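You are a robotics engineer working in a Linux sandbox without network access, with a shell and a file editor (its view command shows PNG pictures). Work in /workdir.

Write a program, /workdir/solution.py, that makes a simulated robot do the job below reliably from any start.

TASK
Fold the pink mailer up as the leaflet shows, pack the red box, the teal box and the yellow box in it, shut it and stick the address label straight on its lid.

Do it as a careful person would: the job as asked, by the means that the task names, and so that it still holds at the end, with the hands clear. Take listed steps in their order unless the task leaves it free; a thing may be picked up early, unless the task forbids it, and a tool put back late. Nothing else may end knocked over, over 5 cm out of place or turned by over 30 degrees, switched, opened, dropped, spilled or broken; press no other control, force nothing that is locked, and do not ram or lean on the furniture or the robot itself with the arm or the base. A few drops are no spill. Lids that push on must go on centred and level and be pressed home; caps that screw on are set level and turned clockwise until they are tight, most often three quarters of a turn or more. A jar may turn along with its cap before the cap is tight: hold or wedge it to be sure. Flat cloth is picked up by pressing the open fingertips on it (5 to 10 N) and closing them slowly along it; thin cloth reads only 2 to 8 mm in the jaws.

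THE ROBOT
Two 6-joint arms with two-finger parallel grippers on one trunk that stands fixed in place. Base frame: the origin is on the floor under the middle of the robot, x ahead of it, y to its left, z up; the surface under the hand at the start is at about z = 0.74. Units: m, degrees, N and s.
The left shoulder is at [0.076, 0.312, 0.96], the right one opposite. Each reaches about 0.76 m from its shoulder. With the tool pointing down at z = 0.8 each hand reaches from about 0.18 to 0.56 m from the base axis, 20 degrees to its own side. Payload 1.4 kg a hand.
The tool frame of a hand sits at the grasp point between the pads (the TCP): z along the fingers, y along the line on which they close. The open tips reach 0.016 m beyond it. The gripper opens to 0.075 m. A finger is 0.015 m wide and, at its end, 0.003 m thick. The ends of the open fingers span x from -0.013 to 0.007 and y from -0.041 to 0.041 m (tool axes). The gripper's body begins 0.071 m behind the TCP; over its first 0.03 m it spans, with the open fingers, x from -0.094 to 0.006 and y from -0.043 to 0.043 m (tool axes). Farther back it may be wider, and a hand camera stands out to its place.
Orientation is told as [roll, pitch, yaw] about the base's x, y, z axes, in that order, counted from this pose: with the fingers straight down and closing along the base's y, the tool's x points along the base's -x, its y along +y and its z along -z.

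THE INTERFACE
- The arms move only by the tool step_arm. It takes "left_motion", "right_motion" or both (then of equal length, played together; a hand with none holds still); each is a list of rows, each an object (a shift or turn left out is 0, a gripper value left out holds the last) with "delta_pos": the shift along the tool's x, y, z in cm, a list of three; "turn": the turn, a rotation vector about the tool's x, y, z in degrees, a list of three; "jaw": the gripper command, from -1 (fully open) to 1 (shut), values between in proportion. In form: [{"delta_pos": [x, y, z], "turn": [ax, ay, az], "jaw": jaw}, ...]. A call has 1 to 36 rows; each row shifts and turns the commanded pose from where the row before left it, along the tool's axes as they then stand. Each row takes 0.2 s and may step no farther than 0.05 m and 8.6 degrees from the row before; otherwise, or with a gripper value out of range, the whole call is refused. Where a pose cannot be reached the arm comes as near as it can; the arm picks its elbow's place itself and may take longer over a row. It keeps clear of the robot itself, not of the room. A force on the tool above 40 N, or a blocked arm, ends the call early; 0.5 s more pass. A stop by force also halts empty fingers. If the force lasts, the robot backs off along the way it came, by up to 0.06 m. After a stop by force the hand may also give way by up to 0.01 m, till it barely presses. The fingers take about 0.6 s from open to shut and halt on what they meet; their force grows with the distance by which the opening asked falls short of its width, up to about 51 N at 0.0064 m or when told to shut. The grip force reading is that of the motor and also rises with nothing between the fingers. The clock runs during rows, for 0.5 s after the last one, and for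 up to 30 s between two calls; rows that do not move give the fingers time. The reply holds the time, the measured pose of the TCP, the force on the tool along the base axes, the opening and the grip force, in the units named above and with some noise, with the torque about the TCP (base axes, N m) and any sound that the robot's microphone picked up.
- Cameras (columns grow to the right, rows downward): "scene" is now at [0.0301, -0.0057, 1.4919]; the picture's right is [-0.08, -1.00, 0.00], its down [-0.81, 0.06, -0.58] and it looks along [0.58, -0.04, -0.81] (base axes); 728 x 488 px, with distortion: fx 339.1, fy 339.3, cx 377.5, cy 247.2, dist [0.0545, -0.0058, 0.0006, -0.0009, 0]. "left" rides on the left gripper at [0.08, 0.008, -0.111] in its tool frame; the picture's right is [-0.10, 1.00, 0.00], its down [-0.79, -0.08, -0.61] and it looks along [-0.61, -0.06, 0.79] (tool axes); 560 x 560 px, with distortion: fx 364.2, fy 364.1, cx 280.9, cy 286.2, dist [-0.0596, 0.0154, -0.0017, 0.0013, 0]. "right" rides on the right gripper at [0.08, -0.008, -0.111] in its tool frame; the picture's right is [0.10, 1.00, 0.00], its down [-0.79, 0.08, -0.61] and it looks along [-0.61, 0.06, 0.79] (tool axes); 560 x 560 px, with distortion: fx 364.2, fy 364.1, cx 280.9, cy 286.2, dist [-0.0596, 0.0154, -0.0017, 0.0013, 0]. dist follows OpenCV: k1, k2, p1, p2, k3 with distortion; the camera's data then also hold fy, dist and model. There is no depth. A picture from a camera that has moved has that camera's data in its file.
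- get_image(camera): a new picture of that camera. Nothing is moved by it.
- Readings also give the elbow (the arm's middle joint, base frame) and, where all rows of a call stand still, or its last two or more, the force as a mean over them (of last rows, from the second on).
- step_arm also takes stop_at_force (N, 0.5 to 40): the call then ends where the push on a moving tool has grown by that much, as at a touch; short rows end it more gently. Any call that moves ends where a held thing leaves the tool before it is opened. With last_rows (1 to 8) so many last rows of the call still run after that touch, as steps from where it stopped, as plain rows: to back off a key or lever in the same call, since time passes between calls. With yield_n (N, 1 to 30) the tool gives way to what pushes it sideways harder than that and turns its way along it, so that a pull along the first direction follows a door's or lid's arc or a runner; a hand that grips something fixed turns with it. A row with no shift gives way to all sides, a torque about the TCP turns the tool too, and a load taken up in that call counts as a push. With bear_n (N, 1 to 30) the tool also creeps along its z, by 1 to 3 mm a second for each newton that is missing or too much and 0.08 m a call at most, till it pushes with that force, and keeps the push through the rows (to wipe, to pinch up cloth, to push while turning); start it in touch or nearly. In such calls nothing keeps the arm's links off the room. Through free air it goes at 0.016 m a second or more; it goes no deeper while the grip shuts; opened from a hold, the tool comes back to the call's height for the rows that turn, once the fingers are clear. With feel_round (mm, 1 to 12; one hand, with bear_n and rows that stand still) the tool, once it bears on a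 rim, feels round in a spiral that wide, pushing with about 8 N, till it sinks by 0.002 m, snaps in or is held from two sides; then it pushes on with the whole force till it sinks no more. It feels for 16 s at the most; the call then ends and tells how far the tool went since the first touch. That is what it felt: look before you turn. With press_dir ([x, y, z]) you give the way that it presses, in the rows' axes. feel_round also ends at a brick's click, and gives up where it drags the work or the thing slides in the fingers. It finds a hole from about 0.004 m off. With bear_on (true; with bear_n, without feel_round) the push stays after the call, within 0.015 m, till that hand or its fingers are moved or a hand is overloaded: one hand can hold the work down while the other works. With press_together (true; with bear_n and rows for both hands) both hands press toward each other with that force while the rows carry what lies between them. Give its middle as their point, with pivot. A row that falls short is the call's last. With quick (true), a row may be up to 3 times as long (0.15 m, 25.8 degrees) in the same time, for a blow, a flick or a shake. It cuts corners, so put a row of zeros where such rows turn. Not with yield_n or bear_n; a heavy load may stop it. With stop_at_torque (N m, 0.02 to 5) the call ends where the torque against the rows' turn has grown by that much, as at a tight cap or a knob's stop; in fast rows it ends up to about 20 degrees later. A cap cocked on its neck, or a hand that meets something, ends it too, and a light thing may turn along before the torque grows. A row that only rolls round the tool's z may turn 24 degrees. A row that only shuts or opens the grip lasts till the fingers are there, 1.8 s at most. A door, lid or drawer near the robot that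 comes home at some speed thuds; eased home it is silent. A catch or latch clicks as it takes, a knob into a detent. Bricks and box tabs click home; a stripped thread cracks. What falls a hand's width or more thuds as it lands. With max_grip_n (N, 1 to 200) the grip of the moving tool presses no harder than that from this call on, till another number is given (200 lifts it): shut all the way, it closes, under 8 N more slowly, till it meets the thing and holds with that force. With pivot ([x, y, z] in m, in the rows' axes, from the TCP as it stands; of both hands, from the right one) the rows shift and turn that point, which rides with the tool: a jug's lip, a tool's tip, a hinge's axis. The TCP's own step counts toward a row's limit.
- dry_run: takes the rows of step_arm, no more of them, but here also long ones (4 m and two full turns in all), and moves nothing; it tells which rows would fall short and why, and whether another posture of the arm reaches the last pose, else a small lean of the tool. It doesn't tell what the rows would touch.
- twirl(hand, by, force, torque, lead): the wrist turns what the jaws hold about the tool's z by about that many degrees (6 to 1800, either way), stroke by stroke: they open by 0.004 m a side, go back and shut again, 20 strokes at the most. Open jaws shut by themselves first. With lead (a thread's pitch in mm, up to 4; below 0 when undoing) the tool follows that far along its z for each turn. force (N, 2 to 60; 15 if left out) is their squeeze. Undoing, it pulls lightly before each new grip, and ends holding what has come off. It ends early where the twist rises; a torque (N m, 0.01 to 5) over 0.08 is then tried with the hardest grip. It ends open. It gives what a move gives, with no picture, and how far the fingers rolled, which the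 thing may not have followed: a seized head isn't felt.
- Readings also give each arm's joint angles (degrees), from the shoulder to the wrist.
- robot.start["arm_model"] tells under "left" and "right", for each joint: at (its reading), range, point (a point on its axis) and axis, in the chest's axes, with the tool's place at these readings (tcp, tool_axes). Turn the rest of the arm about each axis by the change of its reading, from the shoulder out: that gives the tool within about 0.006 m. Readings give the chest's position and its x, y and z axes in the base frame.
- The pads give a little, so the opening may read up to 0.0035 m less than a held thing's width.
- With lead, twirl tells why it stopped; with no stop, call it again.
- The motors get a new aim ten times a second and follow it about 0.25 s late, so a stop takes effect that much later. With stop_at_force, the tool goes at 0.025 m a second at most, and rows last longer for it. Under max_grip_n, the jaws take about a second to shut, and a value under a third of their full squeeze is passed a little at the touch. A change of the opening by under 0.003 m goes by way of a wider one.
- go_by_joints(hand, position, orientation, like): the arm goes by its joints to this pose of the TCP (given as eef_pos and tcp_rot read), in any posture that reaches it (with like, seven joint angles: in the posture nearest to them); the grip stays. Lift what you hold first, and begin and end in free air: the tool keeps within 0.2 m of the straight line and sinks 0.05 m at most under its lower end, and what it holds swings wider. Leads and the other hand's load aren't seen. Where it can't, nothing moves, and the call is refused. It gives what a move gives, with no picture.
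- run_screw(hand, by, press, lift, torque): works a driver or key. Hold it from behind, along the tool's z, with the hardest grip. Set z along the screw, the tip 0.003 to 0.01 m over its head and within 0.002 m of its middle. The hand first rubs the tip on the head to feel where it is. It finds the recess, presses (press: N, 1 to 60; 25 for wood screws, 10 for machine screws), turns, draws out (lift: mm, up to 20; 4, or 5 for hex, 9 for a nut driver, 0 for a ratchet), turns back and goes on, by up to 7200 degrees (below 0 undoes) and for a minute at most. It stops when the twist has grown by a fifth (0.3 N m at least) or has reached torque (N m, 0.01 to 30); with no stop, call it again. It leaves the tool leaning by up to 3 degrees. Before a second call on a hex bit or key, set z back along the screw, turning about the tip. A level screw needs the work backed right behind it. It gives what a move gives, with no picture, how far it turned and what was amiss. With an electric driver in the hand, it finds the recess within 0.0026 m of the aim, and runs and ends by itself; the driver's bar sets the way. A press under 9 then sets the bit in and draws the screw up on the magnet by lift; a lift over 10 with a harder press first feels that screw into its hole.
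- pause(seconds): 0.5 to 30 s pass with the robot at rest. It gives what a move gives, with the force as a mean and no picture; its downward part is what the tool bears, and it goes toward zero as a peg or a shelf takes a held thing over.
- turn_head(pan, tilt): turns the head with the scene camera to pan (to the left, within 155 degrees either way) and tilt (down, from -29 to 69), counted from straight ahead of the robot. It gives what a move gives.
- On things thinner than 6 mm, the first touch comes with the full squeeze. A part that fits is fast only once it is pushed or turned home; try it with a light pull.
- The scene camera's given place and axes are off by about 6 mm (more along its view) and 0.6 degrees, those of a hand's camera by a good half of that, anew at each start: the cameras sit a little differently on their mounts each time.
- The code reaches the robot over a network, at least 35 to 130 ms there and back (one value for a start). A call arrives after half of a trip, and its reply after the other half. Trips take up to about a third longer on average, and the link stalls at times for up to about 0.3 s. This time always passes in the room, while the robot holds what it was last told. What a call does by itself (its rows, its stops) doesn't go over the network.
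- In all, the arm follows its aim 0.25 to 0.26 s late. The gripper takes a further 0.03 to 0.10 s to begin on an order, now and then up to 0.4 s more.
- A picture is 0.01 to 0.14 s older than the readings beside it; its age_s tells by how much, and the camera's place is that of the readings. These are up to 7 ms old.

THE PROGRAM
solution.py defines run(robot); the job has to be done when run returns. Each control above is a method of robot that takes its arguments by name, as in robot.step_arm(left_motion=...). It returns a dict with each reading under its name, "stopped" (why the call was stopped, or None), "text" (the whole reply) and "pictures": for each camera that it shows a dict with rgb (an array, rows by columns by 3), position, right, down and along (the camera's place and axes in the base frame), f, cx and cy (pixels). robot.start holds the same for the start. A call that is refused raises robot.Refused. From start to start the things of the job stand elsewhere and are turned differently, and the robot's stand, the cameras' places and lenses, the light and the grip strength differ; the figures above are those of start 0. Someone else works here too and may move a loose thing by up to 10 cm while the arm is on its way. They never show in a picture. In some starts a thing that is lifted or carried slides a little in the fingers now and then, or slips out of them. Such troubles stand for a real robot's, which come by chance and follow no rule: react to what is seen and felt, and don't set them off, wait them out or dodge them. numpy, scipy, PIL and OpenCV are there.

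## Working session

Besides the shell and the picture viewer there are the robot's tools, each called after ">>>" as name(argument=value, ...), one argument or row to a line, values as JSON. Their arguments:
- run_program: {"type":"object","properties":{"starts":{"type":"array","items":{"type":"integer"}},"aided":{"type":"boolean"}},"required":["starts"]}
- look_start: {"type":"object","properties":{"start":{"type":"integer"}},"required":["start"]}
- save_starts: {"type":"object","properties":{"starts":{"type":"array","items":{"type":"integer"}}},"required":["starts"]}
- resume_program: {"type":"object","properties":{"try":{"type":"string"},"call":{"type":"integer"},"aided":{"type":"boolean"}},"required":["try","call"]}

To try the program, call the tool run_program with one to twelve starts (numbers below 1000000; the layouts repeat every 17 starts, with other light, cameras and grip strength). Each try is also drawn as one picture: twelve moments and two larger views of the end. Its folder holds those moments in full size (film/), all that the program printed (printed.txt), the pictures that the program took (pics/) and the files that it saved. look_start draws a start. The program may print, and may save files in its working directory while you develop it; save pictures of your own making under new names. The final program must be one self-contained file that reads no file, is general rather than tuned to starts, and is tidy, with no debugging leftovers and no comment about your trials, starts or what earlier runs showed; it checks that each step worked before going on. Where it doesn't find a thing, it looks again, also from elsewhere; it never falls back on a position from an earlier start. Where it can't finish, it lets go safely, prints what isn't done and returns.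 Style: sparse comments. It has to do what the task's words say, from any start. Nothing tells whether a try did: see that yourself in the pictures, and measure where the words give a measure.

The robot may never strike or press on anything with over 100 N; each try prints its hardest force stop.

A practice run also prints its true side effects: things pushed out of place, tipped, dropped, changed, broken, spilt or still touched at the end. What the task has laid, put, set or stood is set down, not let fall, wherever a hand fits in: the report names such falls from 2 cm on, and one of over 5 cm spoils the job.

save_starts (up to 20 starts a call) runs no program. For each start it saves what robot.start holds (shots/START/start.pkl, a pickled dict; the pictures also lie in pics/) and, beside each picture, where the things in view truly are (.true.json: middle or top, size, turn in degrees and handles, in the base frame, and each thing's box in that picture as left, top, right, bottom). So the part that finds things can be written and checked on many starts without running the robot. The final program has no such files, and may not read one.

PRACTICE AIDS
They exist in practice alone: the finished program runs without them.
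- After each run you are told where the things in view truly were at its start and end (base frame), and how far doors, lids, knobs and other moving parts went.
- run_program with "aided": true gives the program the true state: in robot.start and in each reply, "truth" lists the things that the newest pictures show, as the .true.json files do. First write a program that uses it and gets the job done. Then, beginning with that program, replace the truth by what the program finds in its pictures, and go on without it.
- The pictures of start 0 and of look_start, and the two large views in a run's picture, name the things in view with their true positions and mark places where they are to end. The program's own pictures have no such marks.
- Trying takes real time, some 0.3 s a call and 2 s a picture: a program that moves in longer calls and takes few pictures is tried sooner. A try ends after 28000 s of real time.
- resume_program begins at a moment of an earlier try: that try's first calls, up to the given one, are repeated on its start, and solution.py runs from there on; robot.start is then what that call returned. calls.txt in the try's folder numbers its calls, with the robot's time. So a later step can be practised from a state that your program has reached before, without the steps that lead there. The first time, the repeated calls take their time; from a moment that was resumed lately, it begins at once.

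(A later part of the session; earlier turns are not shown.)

```bash
cd /workdir && cat src/i_side.py src/j_pack.py
```

```text
def pushing(points, force):
    """Adds a push along the way to each of the points."""
    way = np.gradient([p[:3] for p in points], axis=0)
    return [(*p, None, None)[:5] + (tuple(force * d / norm(d)),) for p, d in zip(points, way)]


def rolled(point, deg):
    """A point of the mailer when that is rolled onto the far edge of its base."""
    x, y, z, hand, *rest = point
    return (*(turn(X, deg) @ [x, y + 91, z] - 91 * Y), (hand[0], hand[1], hand[2] - deg), *rest)


def inner_finger(x, y, z, hand, opening):
    return (*([x, y, z] + tool(*hand) @ Y * opening * 500), hand, opening)


ROLL = 20
GRIP = (-58, -55, 32)
UPRIGHT = (27, 89, 32, (0, -40, 10))
BACK_EAR = [(105, 165, 60, (0, 0, 40)), (95, 126, 16), (67, 130, 22, (0, -15, 40)), (42, 127, 32, (0, -25, 40)), (25, 110, 30, (15, -30, 40)),
            (19, 86, 23, (30, -30, 40)), (24, 66, 15, (45, -30, 40)), (38, 54, 7, (60, -30, 30))]
FRONT_EAR = [(-116, 112, 85, (0, 0, 20)), (-114, 112, 36), (-78, 122, 36), (-52, 122, 36, (0, -10, 20)), (-29, 110, 34),
             (-20, 93, 34, (0, -15, 20)), (-21, 74, 34), (-35, 57, 34, (10, -10, 10))]
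SIDE = [(inner_finger(-16, y, z, (0, -18, lean), opening), roll) for y, z, lean, opening, roll in (
    (245, 20, 40, 0, ROLL), (240, -28, 40, 0, ROLL), (205, -28, 40, 0, ROLL), (202, 3, 40, 0, ROLL), (190, 32, 40, 0, ROLL), (157, 73, 40, 0, ROLL),
    (118, 94, 30, 0.02, ROLL / 2), (70, 92, 20, 0.07, 0), (52, 66, 18, 0.07, 0), (56, 47, 14, 0.055, 0), (63, 30, 6, 0.036, 0), (71, 8, 0, 0.026, 0))]


def side_job(rig, side, points, roll=0):
    frames = [Frame(rig, arm, flip=side) for arm in rig.arms]
    hands = [(heading, 0, lean) for heading in (90, -90) for lean in (-20, -5)]
    return [[Way(m, points) for m in frames],
            [Way(m, [(GRIP[0] - 4, GRIP[1], 100, hand, 0.05), (*GRIP, hand), rolled((*GRIP, hand), roll)]) for m in frames for hand in hands]]


def ears_job(rig, side):
    return side_job(rig, side, BACK_EAR + FRONT_EAR)


def wall_job(rig, side):
    return side_job(rig, side, [rolled(*p) for p in SIDE] + [UPRIGHT], ROLL)


def take(hold):
    m, (above, low) = hold.frame, hold.points[:2]
    m.reach(above)
    check(m.rig, m.arm)
    m.go((*above[:2], 60), low, speed=0.08, free=True)
    clamp(m, low)


def let_go(hold):
    above, low = hold.points[:2]
    hold.frame.go((*low, 0.04, FREE), low, low, above)


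def straighten(m):
    """Pulls the back wall upright by its ear."""
    state = m.rig.mailer
    low = spot(state, SIDES[m.flip] + 'back ear', 88, 118 * m.flip) * [1, m.flip, 1]
    hand = (0, 50 - state['back'], 10)
    m.reach((*low - tool(*hand) @ Z * 65, hand, 0.04))
    m.go(low, speed=0.08, free=True)
    clamp(m, low)
    m.go((*UPRIGHT, None, (0, 0, -1)), speed=0.04, spin=15, tag='upright')
    m.go((*UPRIGHT, 0.04, FREE), UPRIGHT, UPRIGHT, UPRIGHT[:3] - tool(*UPRIGHT[3]) @ Z * 70, tag='off')
    state['back'] = 88


def ears(rig, side):
    work, hold = arrange(rig, ears_job(rig, side), wall_job(rig, side))
    m, name = work.frame, SIDES[side]
    take(hold)
    m.reach((*BACK_EAR[0], SHUT))
    check(rig, m.arm)
    rig.expect(*[{name + 'back ear': back, name + 'front ear': front} for back, front in product((78, 0), repeat=2)])
    m.go(BACK_EAR[1], speed=0.08, free=True)
    m.go(*pushing(BACK_EAR[2:], 1), speed=0.08, tag='ear')
    m.go(*[(x, y, 9, hand, None, FREE) for x, y, _, hand in BACK_EAR[-2:3:-1]], (28, 122, 12), (15, 150, 85), speed=0.08, tag='back')
    m.go(FRONT_EAR[0], free=True)
    m.go(FRONT_EAR[1], speed=0.08, free=True)
    m.go(*pushing(FRONT_EAR[2:], 1), speed=0.08, tag='ear')
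    m.go((*FRONT_EAR[-2], None, None, FREE), (*FRONT_EAR[-3], None), (-28, 118, 36), (-28, 125, 100), speed=0.08, tag='back')
    let_go(hold)


def squeeze(m):
    for opening in (0.013, 0.008, SHUT, 0.008):
        m.go((-16, 88, 9, None, opening, FREE), wait=2, tag='sq')
    m.go((-16, 88, 9, None, 0.025), (-16, 88, 9), (-16, 88, 85), tag='off')


def seat(rig, side):
    """Presses on the top of a double wall till both its tabs have clicked."""
    rig.fix({SIDES[side] + part: 90 for part in ('outer', 'top', 'inner', 'back ear', 'front ear')} | {'front': 87})
    m = arrange(rig, [[Way(Frame(rig, arm, flip=side), [(0, 87, 85, (heading, -8, 0), SHUT), (0, 87, 63)]) for arm in rig.arms for heading in (-60, 0, 60)]])[0]
    m, above, before = m.frame, m.points[0], rig.clicks
    m.reach(above)
    check(rig, m.arm)
    m.go((0, 87, 68), speed=0.05, free=True)
    for force in (10, 16, 22):
        m.go((0, 87, 63, None, None, (0, 0, -force)), speed=0.04, wait=1, tag='top')
        if rig.clicks >= before + 2:
            break
    note('   clicks', rig.clicks - before)
    m.go((0, 87, 64, None, None, FREE), (-10, 87, 100))
    rig.done.add(('seated', side))


def side_wall(rig, side):
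    work, hold = arrange(rig, wall_job(rig, side))
    m, name, held = work.frame, SIDES[side], hold.points[1]
    rig.done.discard(('seated', side))
    take(hold)
    if rig.mailer['back'] < 85:
        straighten(m)
    m.reach((*work.points[0][:2], 160, *work.points[0][3:]))
    check(rig, m.arm)
    rig.expect(*[{name + part: deg for part, deg in zip(('outer', 'top', 'inner'), shape)} for shape in ((90, 90, 90), (55, 42, 42), (5, 0, 0))])
    hold.frame.go(rolled(held, ROLL), speed=0.05, spin=20, tag='rolled')
    m.go(*work.points[:2], free=True)
    for p, (_, roll) in zip(pushing(work.points[2:-1], 0.5), SIDE[2:]):
        rig.move({m.arm: m.path([p]), hold.arm: hold.frame.path([rolled(held, roll)])}, speed=0.08, tag='side' if p[2] < 50 else None)
    squeeze(m)
    let_go(hold)


GOODS = {'teal': np.array([0.05, 0.05, 0.02]), 'yellow': np.array([0.055, 0.045, 0.018]), 'red': np.array([0.1, 0.04, 0.018])}
BOARD, FLOOR = 0.01, 0.0016


def blobs(view, mask, least):
    """The outlines of a mask's larger parts: each filled, and as points where nothing hides it."""
    mask = morph(morph(mask & (view.hidden == 0), cv2.MORPH_OPEN, 3), cv2.MORPH_CLOSE, 5)
    near = cv2.dilate(cv2.copyMakeBorder(view.hidden[1:-1, 1:-1], 1, 1, 1, 1, cv2.BORDER_CONSTANT, value=255), np.ones((5, 5), np.uint8))
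    found = cv2.findContours(mask.astype(np.uint8), cv2.RETR_EXTERNAL, cv2.CHAIN_APPROX_NONE)[0]
    for line in sorted(found, key=cv2.contourArea, reverse=True)[:6]:
        edge = line[near[line[:, 0, 1], line[:, 0, 0]] == 0, 0]
        if cv2.contourArea(line) > least and len(edge) > 20:
            yield cv2.drawContours(np.zeros_like(near), [line], 0, 1, -1) > 0, edge[::1 + len(edge) // 120].astype(float)


def outside(points, P):
    n = (np.roll(P, -1, 0) - P)[:, ::-1] * [1, -1]
    return dot(points[:, None] - P, n / (norm(n)[:, None] + 1e-9)).max(1)


def fit_cuboid(view, blob, size, pose, start, firm=0.02):
    """Fits the values for pose(values) to a blob that holds a box's top and any part of its shaded sides.
    Gives how well they agree, how much of the top is in view, and the values."""
    region, edge = blob

    def hulls(x):
        centre, R = pose(x)
        uv = view.project(corners(*np.outer(size, [-0.5, 0.5])) @ R.T + centre)
        return [P[cv2.convexHull(P.astype(np.float32), returnPoints=False)[:, 0]] for P in (uv[1::2], uv)]

    def miss(x):
        top, whole = (outside(edge, P) + 0.7 for P in hulls(x))
        return np.r_[np.minimum(top, 0) + np.maximum(whole, 0) + 0.03 * whole, firm * (x - start)]
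    x = least_squares(miss, start, loss='soft_l1', max_nfev=20).x
    top, whole = (cv2.fillConvexPoly(np.zeros_like(view.hidden), np.round(P * 8).astype(np.int32), 1, shift=3) > 0 for P in hulls(x))
    seen = top & (view.hidden == 0)
    return (seen & region).sum() / (1 + (seen | region & ~whole).sum()), seen.sum() / (1 + cv2.contourArea(hulls(x)[0].astype(np.float32))), x


def tinted(view, name):
    r, g, b = np.moveaxis(view.log - view.white, -1, 0)
    return {'teal': (r - g < -0.1) & (b - g > -0.2), 'yellow': (b - g < -0.3) & (r - g < 0.38), 'red': (r - g > 0.45) & (abs(b - g) < 0.25),
            'board': (g < np.percentile(g, 90) - 0.5) & (r - g < 0.3) & (b - g > 0.3 * (r - g) - 0.01)}[name]


def see_box(view, name):
    """The place of a box that lies flat, or None. Cloths have the same colours, so off the board the fit must be better."""
    size, best, board = GOODS[name], (0.7, None), tinted(view, 'board')
    for blob in blobs(view, tinted(view, name), 120):
        ring = morph(blob[0], cv2.MORPH_DILATE, 13) & ~morph(blob[0], cv2.MORPH_DILATE, 5) & (view.hidden == 0)
        level = BOARD if board[ring].sum() > 0.3 * ring.sum() else 0
        z = TABLE + level + size[2] / 2
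        centre = view.onto(np.argwhere(blob[0]).mean(0)[::-1], z)[0]
        area = blob[0].sum() * (norm(centre - view.p) / view.K[0, 0]) ** 2 / size[0] / size[1]
        if norm(centre - shoulder(1)) > 0.78 or not 0.2 < area < 2.5:
            continue
        for a in range(0, 180, 30):
            share, seen, x = fit_cuboid(view, blob, size, lambda x: (centre + x * [0.001, 0.001, 0], turn(Z, x[2])), np.r_[0, 0, a])
            if seen > (0.5 if level else 0.9) and share + 5 * level > best[0]:
                best = (share + 5 * level, dict(zip('xya', (*centre[:2] + x[:2] / 1000, x[2])), level=level))
    return best[1]


def vantages(rig, arm):
    """Pictures of the table: from the head, with the head turned, then from above with a hand."""
    park(rig, *rig.arms)
    yield rig.view()
    rig.call('turn_head', pan=25 * arm.side, tilt=60)
    view = rig.view()
    rig.call('turn_head', pan=0, tilt=60)
    yield view
    for x, y in ((0.3, 0.36), (0.42, 0.36), (0.36, 0.14)):
        travel(rig, {arm: (np.array([x, y * arm.side - 0.09, 0.97]), tool(0, nod=15), OPEN)})
        yield rig.view(arm)


def find(rig, arm, see, what):
    for view in vantages(rig, arm):
        found = see(view)
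        if found:
            return found
    raise Trouble(f'the {what} was not found')


# for each box: the place of the middle of its back face in the mailer, and the hands that may put it there
SLOTS = {'teal': ((57, -37), [(0, 0, 7, 40)]), 'yellow': ((57, 28), [(0, 0, 0, 40)]),
         'red': ((-3, 0), [(heading, 10, 0, nod) for heading in (90, -90) for nod in (0, 15, 30)])}


def bite(hand, z=0):
    """From a box's foot to the fingertips."""
    return unit(hand[0]) * hand[3] / 8 + Z * (z + 9 - hand[3] / 20)


def slot_ways(rig, name):
    (u, v), hands = SLOTS[name]
    return [Way(Frame(rig, rig.left, u, v), [(*bite(hand, 85) - 24 * X, hand), tuple(bite(hand) - 24 * X)]) for hand in hands]


def pack_job(rig, name):
    return [slot_ways(rig, name)]


def grips(rig, name, box):
    """Margin, frame at the box, width and way into the mailer for each possible grip, the best first."""
    out, arm, here = [], rig.left, place_of(rig.mailer)[None]
    for way, turned in product(slot_ways(rig, name), (0, 90, 180, 270)):
        hand = way.points[0][3]
        width = GOODS[name][int((hand[0] + turned) % 180 == 0)]
        m = Frame(rig, arm, way=turned, thing=box)
        pick = Way(m, [(*bite(hand, box['level'] * 1000 + z), (hand[0], 0, 0, hand[3])) for z in (60, 0)])
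        if width < 0.06:
            out.append((min(pick.margin(place_of(box)[None], 1)[0], way.margin(here)[0]), pick, width, way))
    return sorted(out, key=lambda g: -min(g[0], 10) - g[0] / 50 - g[2] * 200)


def fetch(rig, name, box):
    """Hooks two fingertips behind a box that lies too far off, and draws it nearer."""
    arm, level = rig.left, box['level'] * 1000
    out = np.array([box['x'], box['y'], 0]) - shoulder(arm.side) * [1, 1, 0]
    quarter = round(wrap(bearing(out) - box['a']) / 90)
    m, x = Frame(rig, arm, way=90 * quarter, thing=box), GOODS[name][quarter % 2] * 500
    if norm(out) < 0.48:
        raise Trouble(f'the {name} box lies where it cannot be gripped')
    m.reach((x + 22, 0, level + 60, (0, 0, 0, 42), 0.035))
    m.go((x + 22, 0, level + 9), speed=0.06, free=True)
    m.go((x + 4 - min(130, (norm(out) - 0.46) * 1000), 0, level + 9), speed=0.06)
    m.go((*m.tip() + (15, 0, 0),), (*m.tip() + (15, 0, 70),))


def pick_up(rig, name):
    """Gives the way into the mailer, once the box is in the hand."""
    arm = rig.left
    box = find(rig, arm, lambda view: see_box(view, name), name + ' box')
    margin, pick, width, way = grips(rig, name, box)[0]
    note('box', name, place_of(box) * [1000, 1000, 1], box['level'] * 1000, margin, width * 1000, pick.points[0][3])
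    if margin < 2:
        return fetch(rig, name, box)
    m, (above, low) = pick.frame, pick.points
    m.reach((*above, min(OPEN, width + 0.024)))
    m.go((*low[:2], low[2] + 30), speed=0.08, free=True)
    seen = see_box(rig.view(arm), name) or see_box(rig.view(), name)
    if seen is None or norm(place_of(seen)[:2] - place_of(box)[:2]) > 0.015:
        return m.go(above)
    note('   seen', (place_of(seen) - place_of(box)) * [1000, 1000, 1], seen['level'])
    box.update({k: (box[k] + seen[k]) / 2 for k in 'xy'})
    m.go((*low[:2], low[2] + 20), low, speed=0.06, tag='down')
    m.go((*low, SHUT), wait=3, tag='grip')
    held = abs(arm.width + 0.001 - width) < 0.004
    m.go(*[(*low, OPEN)] * (3 - 3 * held), (*low[:2], 75), speed=0.1, free=True, tag='lifted')
    return way if held and arm.width > width - 0.005 else None


def lay_in(rig, name, way):
    """Sets the held box down in its place. """
    m, arm, above = way.frame, way.arm, way.points[0]
    size = min((GOODS[name], GOODS[name][[1, 0, 2]]), key=lambda size: abs(size[1] - arm.width - 0.001))
    hand, width, arm.load = above[3], size[1], size[0] / 2
    depth = size[hand[0] // 90 % 2] * 1000
    look(rig)
    m.reach(above)
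    if arm.width < width - 0.005:
        arm.load = 0
        return
    check(rig, arm)
    tilt = tool(*hand) @ tool(0, nod=hand[3]).T
    height = -(corners(*np.outer(size, [-500, 500])) @ tilt.T)[:, 2].min()
    x, y, z = [-depth / 2, 0, FLOOR * 1000 + height] + tilt @ (bite((0, 0, 0, hand[3])) - Z * size[2] * 500)
    clear = -18 if hand[0] == 0 else 0
    m.go((x + clear, y, z + 75, hand), (x + clear, y, z + 26), speed=0.06, tag='in')
    m.go((x + clear, y, z + 3), (x, y, z + 2), (x, y, z, None, None, (0, 0, -2)), speed=0.04, tag='laid')
    if m.tip()[2] > z + 5:
        m.go((x, y, z), wait=5, max_grip_n=3, tag='ease')
    m.go((x, y, z, None, width + 0.005, FREE), wait=3, max_grip_n=200, tag='open')
    m.go((x, y, 35), (x + clear, y, 100), speed=0.08, free=True, tag='out')
    arm.load = 0


def packed(rig, name):
    """Whether a scene picture shows the box's colour within the mailer's rim."""
    overlook(rig)
    view = rig.view()
    Q = turn(Z, rig.mailer['a'])
    inside = view.fill([np.array([[-54, -84, 62], [58, -84, 62], [58, 84, 62], [-54, 84, 62]]) / 1000 @ Q.T + place_of(rig.mailer) * [1, 1, 0] + TABLE * Z]) > 0
    note('   packed', (morph(tinted(view, name), cv2.MORPH_OPEN, 3) & inside).sum())
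    return (morph(tinted(view, name), cv2.MORPH_OPEN, 3) & inside).sum() > 150


def pack(rig, name):
    arrange(rig, pack_job(rig, name), *[pack_job(rig, other) for other in GOODS])
    way = pick_up(rig, name)
    if way:
        lay_in(rig, name, way)
        if packed(rig, name):
            rig.done.add(name)
```

```bash
cd /workdir && cat src/k_shut.py src/l_label.py src/m_run.py body.py dbg.py plan.py t.py
```

```text
def at_lid(v, r, n, opening, slope=93):
    """A hand that straddles the open lid from the side, its front finger n mm before the lid."""
    Q = turn(Y, 90 - slope)
    return (*[58, 0, 62] + Q @ [opening * 500 - n, v, r], Q @ tool(-90, 0, 55), opening)


WING = [(165, 75, -20, 0.03), (120, 60, -15, 0.03), (118, 60, 15, 0.05), (106, 60, 36, 0.06), (88, 60, 44, 0.052), (68, 60, 40, 0.043), (55, 60, 30, 0.033)]


def wing_job(rig, side):
    slope = min(93, rig.mailer['back'] + rig.mailer['lid'])
    return side_job(rig, side, [at_lid(*p, slope) for p in WING[:2]] + [at_lid(*p) for p in WING[2:]])


def wing(rig, side):
    """Pushes a wing over and squeezes it flat on the lid, from where it springs back to a right angle."""
    work, hold = arrange(rig, wing_job(rig, side), wing_job(rig, -side))
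    m, name = work.frame, SIDES[side] + 'wing'
    take(hold)
    m.reach(work.points[0])
    check(rig, m.arm)
    rig.expect({name: 85, 'lid': 92 - rig.mailer['back']}, {name: 45}, {name: 0})
    m.go(work.points[1], speed=0.08, free=True)
    for p in pushing(work.points[2:], 0.7):
        m.go(p, speed=0.06, tag='wing')
    m.go((*at_lid(55, 60, 0, SHUT), FREE), speed=0.06, wait=3, tag='flat')
    m.go(at_lid(55, 60, 30, 0.06), at_lid(120, 65, 35, 0.07), at_lid(175, 80, 35, 0.07), speed=0.06, tag='off')
    let_go(hold)


def on_lid(open_by, r, flap=0, d=0):
    """A point r mm along the lid and d mm on along its flap."""
    x, _, z = arc(r, open_by) + arc(d, open_by - flap)
    return 55 - x, 0, 63 + z


def fork(tilt, back=0, push=FREE):
    """One fingertip behind the back wall, the other above the lid, which is then about 12 degrees less open than the tilt."""
    x, _, z = arc(37.5, tilt)
    return 58 + back - x, 0, 45 + z, (-90, tilt, 0), OPEN, push


def cam(x, z, ahead=0, nod=40):
    """Both open fingers, the edges on their heel's side upright."""
    return x, 0, z, (0, 0, 0, nod), 0.07, (ahead, 0, 0)


LOWER = [(115, 0, 205, (-90, 50, 0), SHUT)] + [(*on_lid(deg, r), (-90, lean, 0)) for deg, r, lean in (
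    (97, 150, 50), (85, 150, 50), (71, 150, 48), (57, 140, 42), (45, 115, 35), (33, 95, 28), (20, 85, 20), (6, 85, 15))]
CREASE = [cam(-125, 125), cam(-100, 100), cam(-98, 62), cam(-94, 43, 0.7), cam(-79, 30, 2), cam(-104, 27)]
EDGE = [(cam(x, z, ahead), tilt) for x, z, ahead, tilt in ((-125, 58, 0, 25), (-110, 58, 0.7, 26), (-96, 58, 2, 34), (-72, 63, 2.8, 46), (-50, 72, 3, 51))]


def shut_job(rig):
    return [ways(rig, [(0, 0, 0)], CREASE + [p for p, _ in EDGE])[::2], ways(rig, [(0, 0, 0)], LOWER + [fork(60, 20), fork(30)], alone=len(LOWER))]


def shut(rig):
    work, hold = arrange(rig, shut_job(rig))
    m, back = work.frame, hold.frame
    back.reach(LOWER[0])
    check(rig, back.arm)
    back.go(LOWER[1], speed=0.08, free=True)
    back.go(*LOWER[2:], speed=0.08, tag='lower')
    back.go(LOWER[-3], (20, 0, 160, (-90, 45, 0)), free=True, tag='off')
    rig.mailer.update(lid=133 - rig.mailer['back'], flap=3)
    m.reach(CREASE[0])
    look(rig, m.arm)
    back.go(fork(60, 20), free=True)
    look(rig, back.arm)
    back.go(fork(56, 2), fork(40), fork(25, 0, (0, 0, -1)), speed=0.06, tag='fork')
    for p in CREASE[1:]:
        m.go(p, speed=0.08, tag='crease')
    m.go(cam(-125, 35), EDGE[0][0], free=True, tag='away')
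    for p, tilt in EDGE[1:]:
        rig.move({m.arm: m.path([p]), back.arm: back.path([fork(tilt, 0, (-p[5][0], 0, -0.5))])}, speed=0.06, tag='edge')
        note('      back', back.tip(), back.local(back.arm.aim()[0]))
    rig.view(m.arm)
    for tilt, force in ((40, 2), (30, 3), (30, 5), (30, 7), (30, 9)):
        back.go(fork(tilt, 0, (-1.5, 0, -force)), speed=0.06, tag='down')
        p, R = back.arm.pose()
        height = max(back.local(p + R @ Y * s * OPEN / 2)[2] for s in (1, -1))
        note('      front', m.tip(), height)
        if height < 91:
            break
    rig.view(m.arm)
    rig.move({m.arm: m.path([cam(-95, 78)]), back.arm: back.path([fork(28, 2, (0, 0, -2))])}, speed=0.06, tag='out')
    back.go(fork(14, 3, (0, 0, -6)), speed=0.06, tag='home')
    back.go(fork(20, 5), (40, 0, 130), speed=0.06, tag='off')
    rig.fix({'back': 90.5, 'lid': 90.5, 'flap': 88, 'Lwing': 90, 'Rwing': 90})
    m.go(CREASE[0], free=True)
    look(rig, m.arm)
    rig.done.add('shut')


FEEDER, LID, SPOT = 75, 62.5, -22
LABEL = np.array([0.04, 0.025, 0])
BORDERS = [(np.linspace(a, b, 14) * LABEL, n) for a, b, n in (
    ((1, -0.8, 0), (1, 0.8, 0), X), ((-0.9, 1, 0), (0.9, 1, 0), Y), ((-0.9, -1, 0), (0.9, -1, 0), -Y), ((-1, -0.8, 0), (-1, 0.8, 0), -X))]


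def see_label(view, near, reach, swing, height, slope=0):
    """The place of the label, within `reach` and `swing` of a place, or None."""
    light = cv2.morphologyEx(view.log[..., 1], cv2.MORPH_CLOSE, np.ones((3, 3), np.uint8))

    def pixels(P, places):
        return view.project(spread(P @ turn(Y, slope).T + (TABLE + height / 1000) * Z, places)[0])

    def contrast(places, d):
        uv = pixels(np.vstack([P + s * d * n for s in (-1, 1) for P, n in BORDERS]), places)
        (inner, outer), seen = view.sample(light, uv).reshape(-1, 2, 4, 14).swapaxes(0, 1), view.open_at(uv).reshape(-1, 2, 4, 14).all(1)
        return (np.minimum(inner - outer, 1) * seen).sum(-1) / np.maximum(seen.sum(-1), 5)
    offs = np.arange(-reach, reach + 0.001, 0.005)
    places = near + corners(offs, offs, (0,))
    places = places[view.sample(light, pixels(corners((-0.02, 0.02), (-0.015, 0.015), (0,)), places)).max(1) > view.white[1] - 0.6]
    if not len(places):
        return None
    scores = {a: contrast(places + a * Z, 0.005)[:, :3].min(1) for a in range(-swing, swing + 1, 8)}
    a = max(scores, key=lambda a: scores[a].max())
    place = places[scores[a].argmax()] + a * Z
    for d in (0.004, 0.0025, 0.0015, 0.001):
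        tries = place + corners(*np.outer([d, d, 1300 * d], np.linspace(-1, 1, 9)))
        score = contrast(tries, d).sum(1)
        place = np.average(tries, 0, np.exp(30 * (score - score.max())))
    note('   label', place * [1000, 1000, 1], contrast(place[None], 0.003)[0] * 10)
    return dict(zip('xya', place)) if contrast(place[None], 0.003)[0, :3].min() > 0.2 else None


def by_end(x, z, slope, opening, back=0):
    """Fingers above and below the label, pointing along it and downward by `slope`."""
    dx, _, dz = arc(back, slope)
    return x - dx, 0, z + dz, (-90, slope - 90, 0), opening


def take_label(rig):
    """Grips the end that juts out from the feeder, and peels the label off."""
    arm = rig.right
    label = find(rig, arm, lambda view: see_label(view, np.array([0.42, -0.38, 0]), 0.27, 64, FEEDER), 'label')
    Frame(rig, arm, thing=label).reach((-35, 0, FEEDER + 50, (0, 0, 0, 18), OPEN))
    label = see_label(rig.view(arm), place_of(label), 0.03, 16, FEEDER)
    if not label:
        raise Trouble('the label is not where it was seen')
    m = Frame(rig, arm, thing=label)
    grips = [Way(m, [by_end(-26, FEEDER + 2, slope, 0.036, 45), by_end(-26, FEEDER + 2, slope, 0.036), by_end(-26, FEEDER + 70, slope, SHUT)])
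             for slope in range(20, 61, 5)]
    before, at, up = max(grips, key=lambda way: min(way.margin(place_of(label)[None], 2)[0], 7)).points
    note('   slope', 90 + at[3][1])
    m.reach(before)
    m.go(at, speed=0.05, free=True)
    m.go((*at[:4], SHUT), wait=3)
    m.go(up, speed=0.04, free=True, tag='peeled')
    arm.load = 0.07


HOVER = by_end(-23, LID + 32, 12, SHUT)
BESIDE = (80, 0, LID + 55, (-90, 30, 0), SHUT)


def dab(u, lean=15):
    return [(u, 0, LID + 6, (-90, lean, 0), SHUT, FREE), (u, 0, LID - 1, None, None, (0, 0, -5)), (u, 0, LID - 1), (u, 0, LID + 6, None, None, FREE)]


def label_job(rig):
    return [ways(rig, [(0, SPOT, 0)], [HOVER, by_end(-25, LID + 5, 18, SHUT), by_end(-80, LID + 9, 18, SHUT)], [rig.right]),
            ways(rig, [(0, SPOT, 0)], [BESIDE, *dab(0, 30), *dab(-40)], [rig.left])]


def stick_label(rig):
    """One hand lays the label on the lid, the other pins it and then presses it down from its middle outwards."""
    work, press = arrange(rig, label_job(rig))
    m, p = work.frame, press.frame
    take_label(rig)
    look(rig)
    m.reach(by_end(-23, LID + 55, 12, SHUT))
    check(rig, None)
    goal = np.array([*m.pose()[0][:2], rig.mailer['a']])
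    lay = Frame(rig, m.arm, flip=m.flip, thing=dict(zip('xya', goal)))
    for _ in range(2):
        lay.go(HOVER, speed=0.05, free=True)
        held = see_label(rig.view(), goal, 0.025, 16, lay.tip()[2] - 8, 17)
        note(goods())
        if not held:
            raise Trouble('the label is not in the hand')
        off = place_of(held) - goal
        note('   off', off * [1000, 1000, 1])
        lay.thing = dict(zip('xya', place_of(lay.thing) - off))
        if norm(off * [1000, 1000, 2]) < 4.5:
            break
    p.reach(BESIDE)
    lay.go(HOVER, by_end(-23, LID + 18, 14, SHUT), by_end(-24, LID + 6, 18, SHUT), speed=0.04, tag='lay')
    note(goods())
    p.go((20, 0, LID + 25), dab(20, 30)[0], free=True)
    p.go(*dab(20, 30), *dab(10, 30), *dab(0, 30)[:3], speed=0.05, tag='dab')
    lay.go(by_end(-24, LID + 10, 18, 0.01), by_end(-24, LID + 10, 18, 0.01), by_end(-70, LID + 10, 18, 0.01), speed=0.03, tag='out')
    m.arm.load = 0
    lay.go(by_end(-130, LID + 50, 25, 0.01))
    p.go(dab(0, 30)[3], dab(0)[0], speed=0.05, free=True)
    note(TRUTH.get('address label'), goods())
    for way in (1, -1):
        for u in range(2, 40, 5):
            p.go(*dab(u * way)[:3], speed=0.05, tag='dab'); p.go(dab(u * way)[3], speed=0.05)
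        note(TRUTH.get('address label'), goods())
    p.go(BESIDE, free=True)
    rig.view(p.arm)
    overlook(rig)
    stuck = see_label(rig.view(), goal, 0.025, 16, LID)
    note('   stuck', m.local(np.array([stuck['x'], stuck['y'], TABLE])), stuck['a'] - rig.mailer['a'], goods())
    rig.done.add('label')


def prepare(rig):
    rig.call('turn_head', pan=0, tilt=60)
    park(rig, *rig.arms)
    find_blank(rig)
    rig.done.add('found')


def tune(rig, arm):
    before = place_of(rig.mailer)
    calibrate(rig, arm)
    overlook(rig)
    if norm((place_of(rig.mailer) - before) * [1000, 1000, 3]) < 3:
        rig.done.add(arm.name)


def agenda(rig):
    """The steps in their order: what each is, whether it is done, and the call that does it."""
    def bent(*names):
        return min(rig.mailer.get(name, 0) for name in names)
    sides = ((1, 'L', 'left'), (-1, 'R', 'right'))
    return [('find the mailer', 'found' in rig.done, prepare),
            *[(f'calibrate the {arm.name} arm', arm.name in rig.done, tune, arm) for arm in rig.arms],
            ('raise the front edge', bent('front') > 11, raise_edge, 'front'),
            ('fold the front wall', bent('front') > 66, front_wall),
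            ('raise the tuck flap', bent('flap') > 11 or bent('back') > 20, raise_edge, 'flap'),
            ('fold the back wall', bent('back') > 64, back_wall),
            *[(f'fold the {side} ears in', bent(n + 'front ear', n + 'back ear') > 50, ears, s) for s, n, side in sides],
            *[step for s, n, side in sides[::-1] for step in (
                (f'roll the {side} wall', bent(n + 'outer') > 75, side_wall, s), (f'lock the {side} wall', ('seated', s) in rig.done, seat, s))],
            *[(f'pack the {name} box', name in rig.done, pack, name) for name in GOODS],
            *[(f'fold the {side} wing', bent(n + 'wing') > 72, wing, s) for s, n, side in sides],
            ('shut the lid', 'shut' in rig.done, shut),
            ('stick the label on', 'label' in rig.done, stick_label)]


def work(rig):
    tries = Counter()
    while True:
        left = [step for step in agenda(rig) if not step[1]]
        if not left or tries[left[0][0]] == 6:
            return [step[0] for step in left]
        name, _, act, *args = left[0]
        rig.tries = tries[name]
        tries[name] += 1
        note('--', name, rig.tries or '')
        try:
            act(rig, *args)
            if act not in (prepare, tune):
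                overlook(rig)
            mark(rig, name)
        except Trouble as trouble:
            note('TROUBLE', trouble, mtruth(), angles())
            withdraw(rig)
            with suppress(Trouble):
                overlook(rig)
            if sum(tries.values()) - len(tries) > GIVE_UP: return [name]
GIVE_UP = 7
def run(robot):
    rig = Rig(robot); restore(rig)
    left = work(rig)
    print('LEFT', left[:1], angles(), goods() if 'teal' in rig.done else '')


import pickle, sys
np.set_printoptions(precision=1, suppress=True, linewidth=250)
TRUTH = {}
SAVED, WAS = {}, {}
LAST = [None]
def fmt(x):
    if isinstance(x, (float, np.floating)): return f'{x:.2f}'.rstrip('0').rstrip('.')
    if isinstance(x, np.ndarray): return '[' + ' '.join(f'{v:.1f}'.replace('-0.0', '0').replace('.0', '') for v in x.ravel()) + ']'
    return str(x)
def note(*a):
    with open('log.txt', 'a') as f: print(*map(fmt, a), file=f)
def short(n): return 'LID' if n == 'lid' else ''.join(w[0] for w in (n[0] + ' ' + n[1:] if n[0] in 'LR' else n).split()).upper()
def angles(): return ' '.join(f"{short(n)}{t['now']:.0f}{'' if t['fresh'] else '?'}" for n, t in sorted(TRUTH.items()) if 'now' in t and abs(t['now']) > 1.5 and t['fresh'] and (short(n) in ('LID', 'TF', 'BW') or abs(t['now'] - 90) > 2.6))
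def mtruth():
    m = TRUTH.get('pink mailer')
    return '' if m is None else f"M{m['centre'][0]*1000:.0f},{m['centre'][1]*1000:.0f},{wrap(m['yaw']+90):.0f}" + (f"/{m['tilt']:.0f}" if m['tilt'] > 0.5 else '')
def goods():
    m = TRUTH.get('pink mailer')
    if not m: return ''
    Q = turn(Z, m['yaw'] + 90)
    if not m['fresh'] and TRUTH.get('lid', {}).get('now', 0) > 85: m = dict(m, centre=TRUTH['lid']['centre'])
    return ' '.join(f"{n[0]}{fmt(((np.array(t['centre']) - [*m['centre'][:2], TABLE]) @ Q * 1000).round())}{wrap(t['yaw'] - m['yaw']):.0f}/{t['tilt']:.0f}{'' if t['fresh'] else '?'}" for n in ('teal box', 'yellow box', 'red box', 'address label') for t in [TRUTH.get(n)] if t)
_call, _move = Rig.call, Rig.move
def call(self, name, **args):
    r = _call(self, name, **args); self.calls = getattr(self, 'calls', 0) + 1; self.clock = r.get('clock', getattr(self, 'clock', 0))
    LAST[0] = r
    for t in TRUTH.values(): t['fresh'] = False
    for t in r.get('truth', []):
        was = WAS.setdefault(t['name'], t['centre'])
        if 'mailer' not in t['name'] and norm(np.subtract(was, t['centre'])) > (0.04 if 'cloth' in t['name'] else 0.004) and not (t['name'].split()[0] in GOODS and 'box' in t['name'] and (self.left.load or t['centre'][2] > 0.765 or norm(np.subtract(t['centre'][:2], place_of(self.mailer)[:2])) < 0.15)) and not ('address' in t['name'] and 'shut' in self.done):
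            note('   ** moved', t['name'], np.subtract(t['centre'], was) * 1000); WAS[t['name']] = t['centre']
    for t in r.get('truth', []): TRUTH[t['name'].replace('pink mailer ', '')] = dict(t, fresh=True)
    known = ('clock', 'left_', 'right_', 'chest', 'head pan', 'left joints allow', 'right joints allow', 'stops so far')
    x = [l[:170] for l in r.get('text', '').split('\n') if not l.startswith(known)]
    if name == 'step_arm' and x: note('   >>', x)
    return r
def move(self, paths, speed=0.15, spin=30, tag=None, **k):
    for arm, path in paths.items():
        arm.point = k.get('point', TIP)
        m = min(arm.room(p + R @ (TIP - arm.point), R) for p, R, *_ in arm.steps(path, speed, spin))
        if m < 1: note('!! room', arm.name, round(m), tag)
    ok = _move(self, paths, speed, spin, **k)
    if tag:
        f = Frame(self, None); A = f.pose()[1]
        note(f'{tag:8s}', *[x for arm in list(paths)[:1] for x in (arm.name[0], 'c', f.local(arm.aim()[0]).round(), 'd', ((arm.pose()[0] - arm.aim()[0]) @ A * 1000).round(), 'w', round(arm.width * 1000, 1), 'F', (arm.force @ A).round())], '|', mtruth(), angles())
    return ok
_view = Rig.view
def view(self, arm=None):
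    v = _view(self, arm); self.nview = getattr(self, 'nview', 0) + 1
    d = {k: x for k, x in v.__dict__.items() if k not in ('rgb', 'log', 'red', 'hidden')}
    d.update(rgb=cv2.imencode('.png', v.rgb)[1], hidden=cv2.imencode('.png', v.hidden)[1], state=dict(self.mailer), truth=dict(TRUTH), cam=arm.name if arm else 'scene', hands=[(a.pose(), a.width) for a in self.arms])
    pickle.dump(d, open(f'v{self.nview:03d}.pkl', 'wb')); return v
Rig.call, Rig.move, Rig.view = call, move, view
def mark(rig, name):
    SAVED[rig.clock] = pickle.dumps((name, {k: v.__dict__ if k == 'table' else v for k, v in rig.__dict__.items() if k not in ('robot', 'arms', 'left', 'right')}, [a.__dict__ for a in rig.arms]))
    pickle.dump(SAVED, open('state.pkl', 'wb')); note(f'== {name}: call {rig.calls} t {rig.clock} view {rig.nview}', mtruth(), angles(), goods() if rig.done & set(GOODS) else '')
def restore(rig):
    if 'STATE' not in globals(): return None
    st = pickle.loads(STATE); k = min(st, key=lambda t: abs(t - rig.robot.start['clock']))
    if rig.robot.start['clock'] < 0.5: return None
    assert abs(k - rig.robot.start['clock']) < 0.7, (list(st), rig.robot.start['clock'])
    name, d, arms = pickle.loads(st[k]); rig.__dict__.update(d); rig.table = Table.__new__(Table); rig.table.__dict__.update(d['table']); SAVED.update({t: v for t, v in st.items() if t <= k})
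    for a, x in zip(rig.arms, arms): a.lost = False; a.__dict__.update(x)
    note('resumed after', name); return name
exec(open('/workdir/fake.py').read())
LEAF=[(.82,.28),(.72,.19),(.76,.23),(.74,.205),(.71,.19),(.79,.228),(.685,.19),(.68,.19),(.79,.28),(.67,.19),(.76,.225),(.755,.225),(.64,.19),(.69,.2),(.72,.2),(.74,.215),(.675,.19)]
LAY="0: .481,-.059,-25|.509,.276,90|.445,-.393,-78; 1: .379,-.101,-36|.404,.207,90|.387,-.503,-103; 2: .495,.086,-100|.458,.32,80|.432,-.351,-75; 3: .494,-.256,114|.433,.105,110|.422,-.557,-69; 4: .356,-.003,14|.463,.267,87|.398,-.38,-82; 5: .427,-.176,-20|.439,.16,90|.467,-.48,-98; 6: .328,-.182,-9|.57,.146,90|.383,-.497,-77; 7: .344,-.25,-21|.444,.123,90|.365,-.507,-122; 8: .443,-.156,28|.492,.183,100|.518,-.495,-97; 9: .345,-.153,-16|.318,.267,160|.392,-.471,-122; 10: .449,.056,38|.425,.351,72|.462,-.295,-72; 11: .423,.003,-33|.447,.285,95|.436,-.399,-88; 12: .298,-.154,15|.358,.154,78|.309,-.462,-119; 13: .332,-.24,37|.385,.148,100|.384,-.503,-126; 14: .376,-.178,2|.347,.261,13|.404,-.51,-96; 15: .394,-.113,-2|.595,.209,76|.43,-.518,-83; 16: .419,-.205,102|.487,.187,90|.387,-.444,-104"
LAY=[[np.array(eval(p)) for p in l.split(':')[1].split('|')] for l in LAY.split(';')]
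def layout(s):
    p,R=np.array([.23,.33,.976]),tool(0); rig=Rig(Fake([dict(name='left',sent=(p,R),width=0),dict(name='right',sent=(p*[1,-1,1],R),width=0)],False))
    m,b,f=LAY[s]; rig.mailer=dict(zip('xya',m))
    def box(c,a,h): q=(GRID[...,:2]-c)@turn(Z,a)[:2,:2]; return (abs(q)<h).all(-1)
    fc=f[:2]+unit(f[2]+90)[:2]*0.035; fm=np.any([box(fc+(fc-[.03,0])*k,f[2],[.06,.06]) for k in (0,.05,.11)],0)
    rig.table=Table(LEAF[s][1],[(.035,0,box(b[:2],b[2],[.065,.135])),(.08,.024,fm),(.3,0,GRID[...,0]>LEAF[s][0])]); return rig
def tryjobs(rig,*jobs):
    here=place_of(rig.mailer); sc=margins(jobs[0],here[None]).max()
    if sc>7: return f'{sc:.0f}'
    g=best_place(rig,jobs); sp=slide(rig,g)[1]; rig.mailer.update(zip('xya',g)); return f'({sc:.0f})>{g[0]*1000:.0f},{g[1]*1000:.0f},{g[2]:.0f} m{margins(jobs[0],g[None]).max():.0f} s{sp:.0f}'
def why(way,place):
    tips,Q=spread(way.tips,np.array([place],float)); R=Q[0]@way.axes; q,st=solve(way.arm.side,tips[0]-R@TIP,R)
    m=np.minimum(q-LOW,HIGH-q)
    print(way.arm.name,way.frame.flip,way.frame.at[:2],' '.join(f"{'s' if s+5<x.min() else x.argmin()}:{min(s+5,x.min()):.0f}" for x,s in zip(m,st)), 'tot',way.margin(np.array([place],float)).round())
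def amap(rig,job,amin=-180):
    P=corners(np.arange(0.29,0.5,0.015),np.arange(-0.32,0.13,0.02),np.arange(-180,180,10)); ok=standing(rig,P)>8; P=P[ok]; sc=margins(job,P).max((1,2))
    print(' | '.join(f"{a}: {sc[k].max():.0f}@{P[k][sc[k].argmax()][0]*1000:.0f},{P[k][sc[k].argmax()][1]*1000:.0f} n{(sc[k]>9).sum()}" for a in range(-180,180,10) for k in [P[:,2]==a] if k.any() and sc[k].max()>0))
exec(open('/workdir/plan.py').read())
for s in range(17):
    rig=layout(s); t=time.time(); out=[]
    out.append(tryjobs(rig,front_job(rig),pinch_job(rig,'front'))); rig.mailer['front']=80
    out.append(tryjobs(rig,back_job(rig),pinch_job(rig,'flap'))); rig.mailer.update(back=80,lid=-3)
    for j in ((ears_job(rig,1),wall_job(rig,1)),(ears_job(rig,-1),wall_job(rig,-1)),(wall_job(rig,-1),),(wall_job(rig,1),)): out.append(tryjobs(rig,*j))
    rig.mailer.update({n+p:90 for n in 'LR' for p in ('outer','top','inner','front ear','back ear')})
    for j in ([pack_job(rig,n) for n in GOODS],[pack_job(rig,'red')],(wing_job(rig,1),wing_job(rig,-1)),(wing_job(rig,-1),),(shut_job(rig),label_job(rig)),(label_job(rig),)): out.append(tryjobs(rig,*j))
    print(s,' | '.join(out),round(time.time()-t),flush=True)
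```

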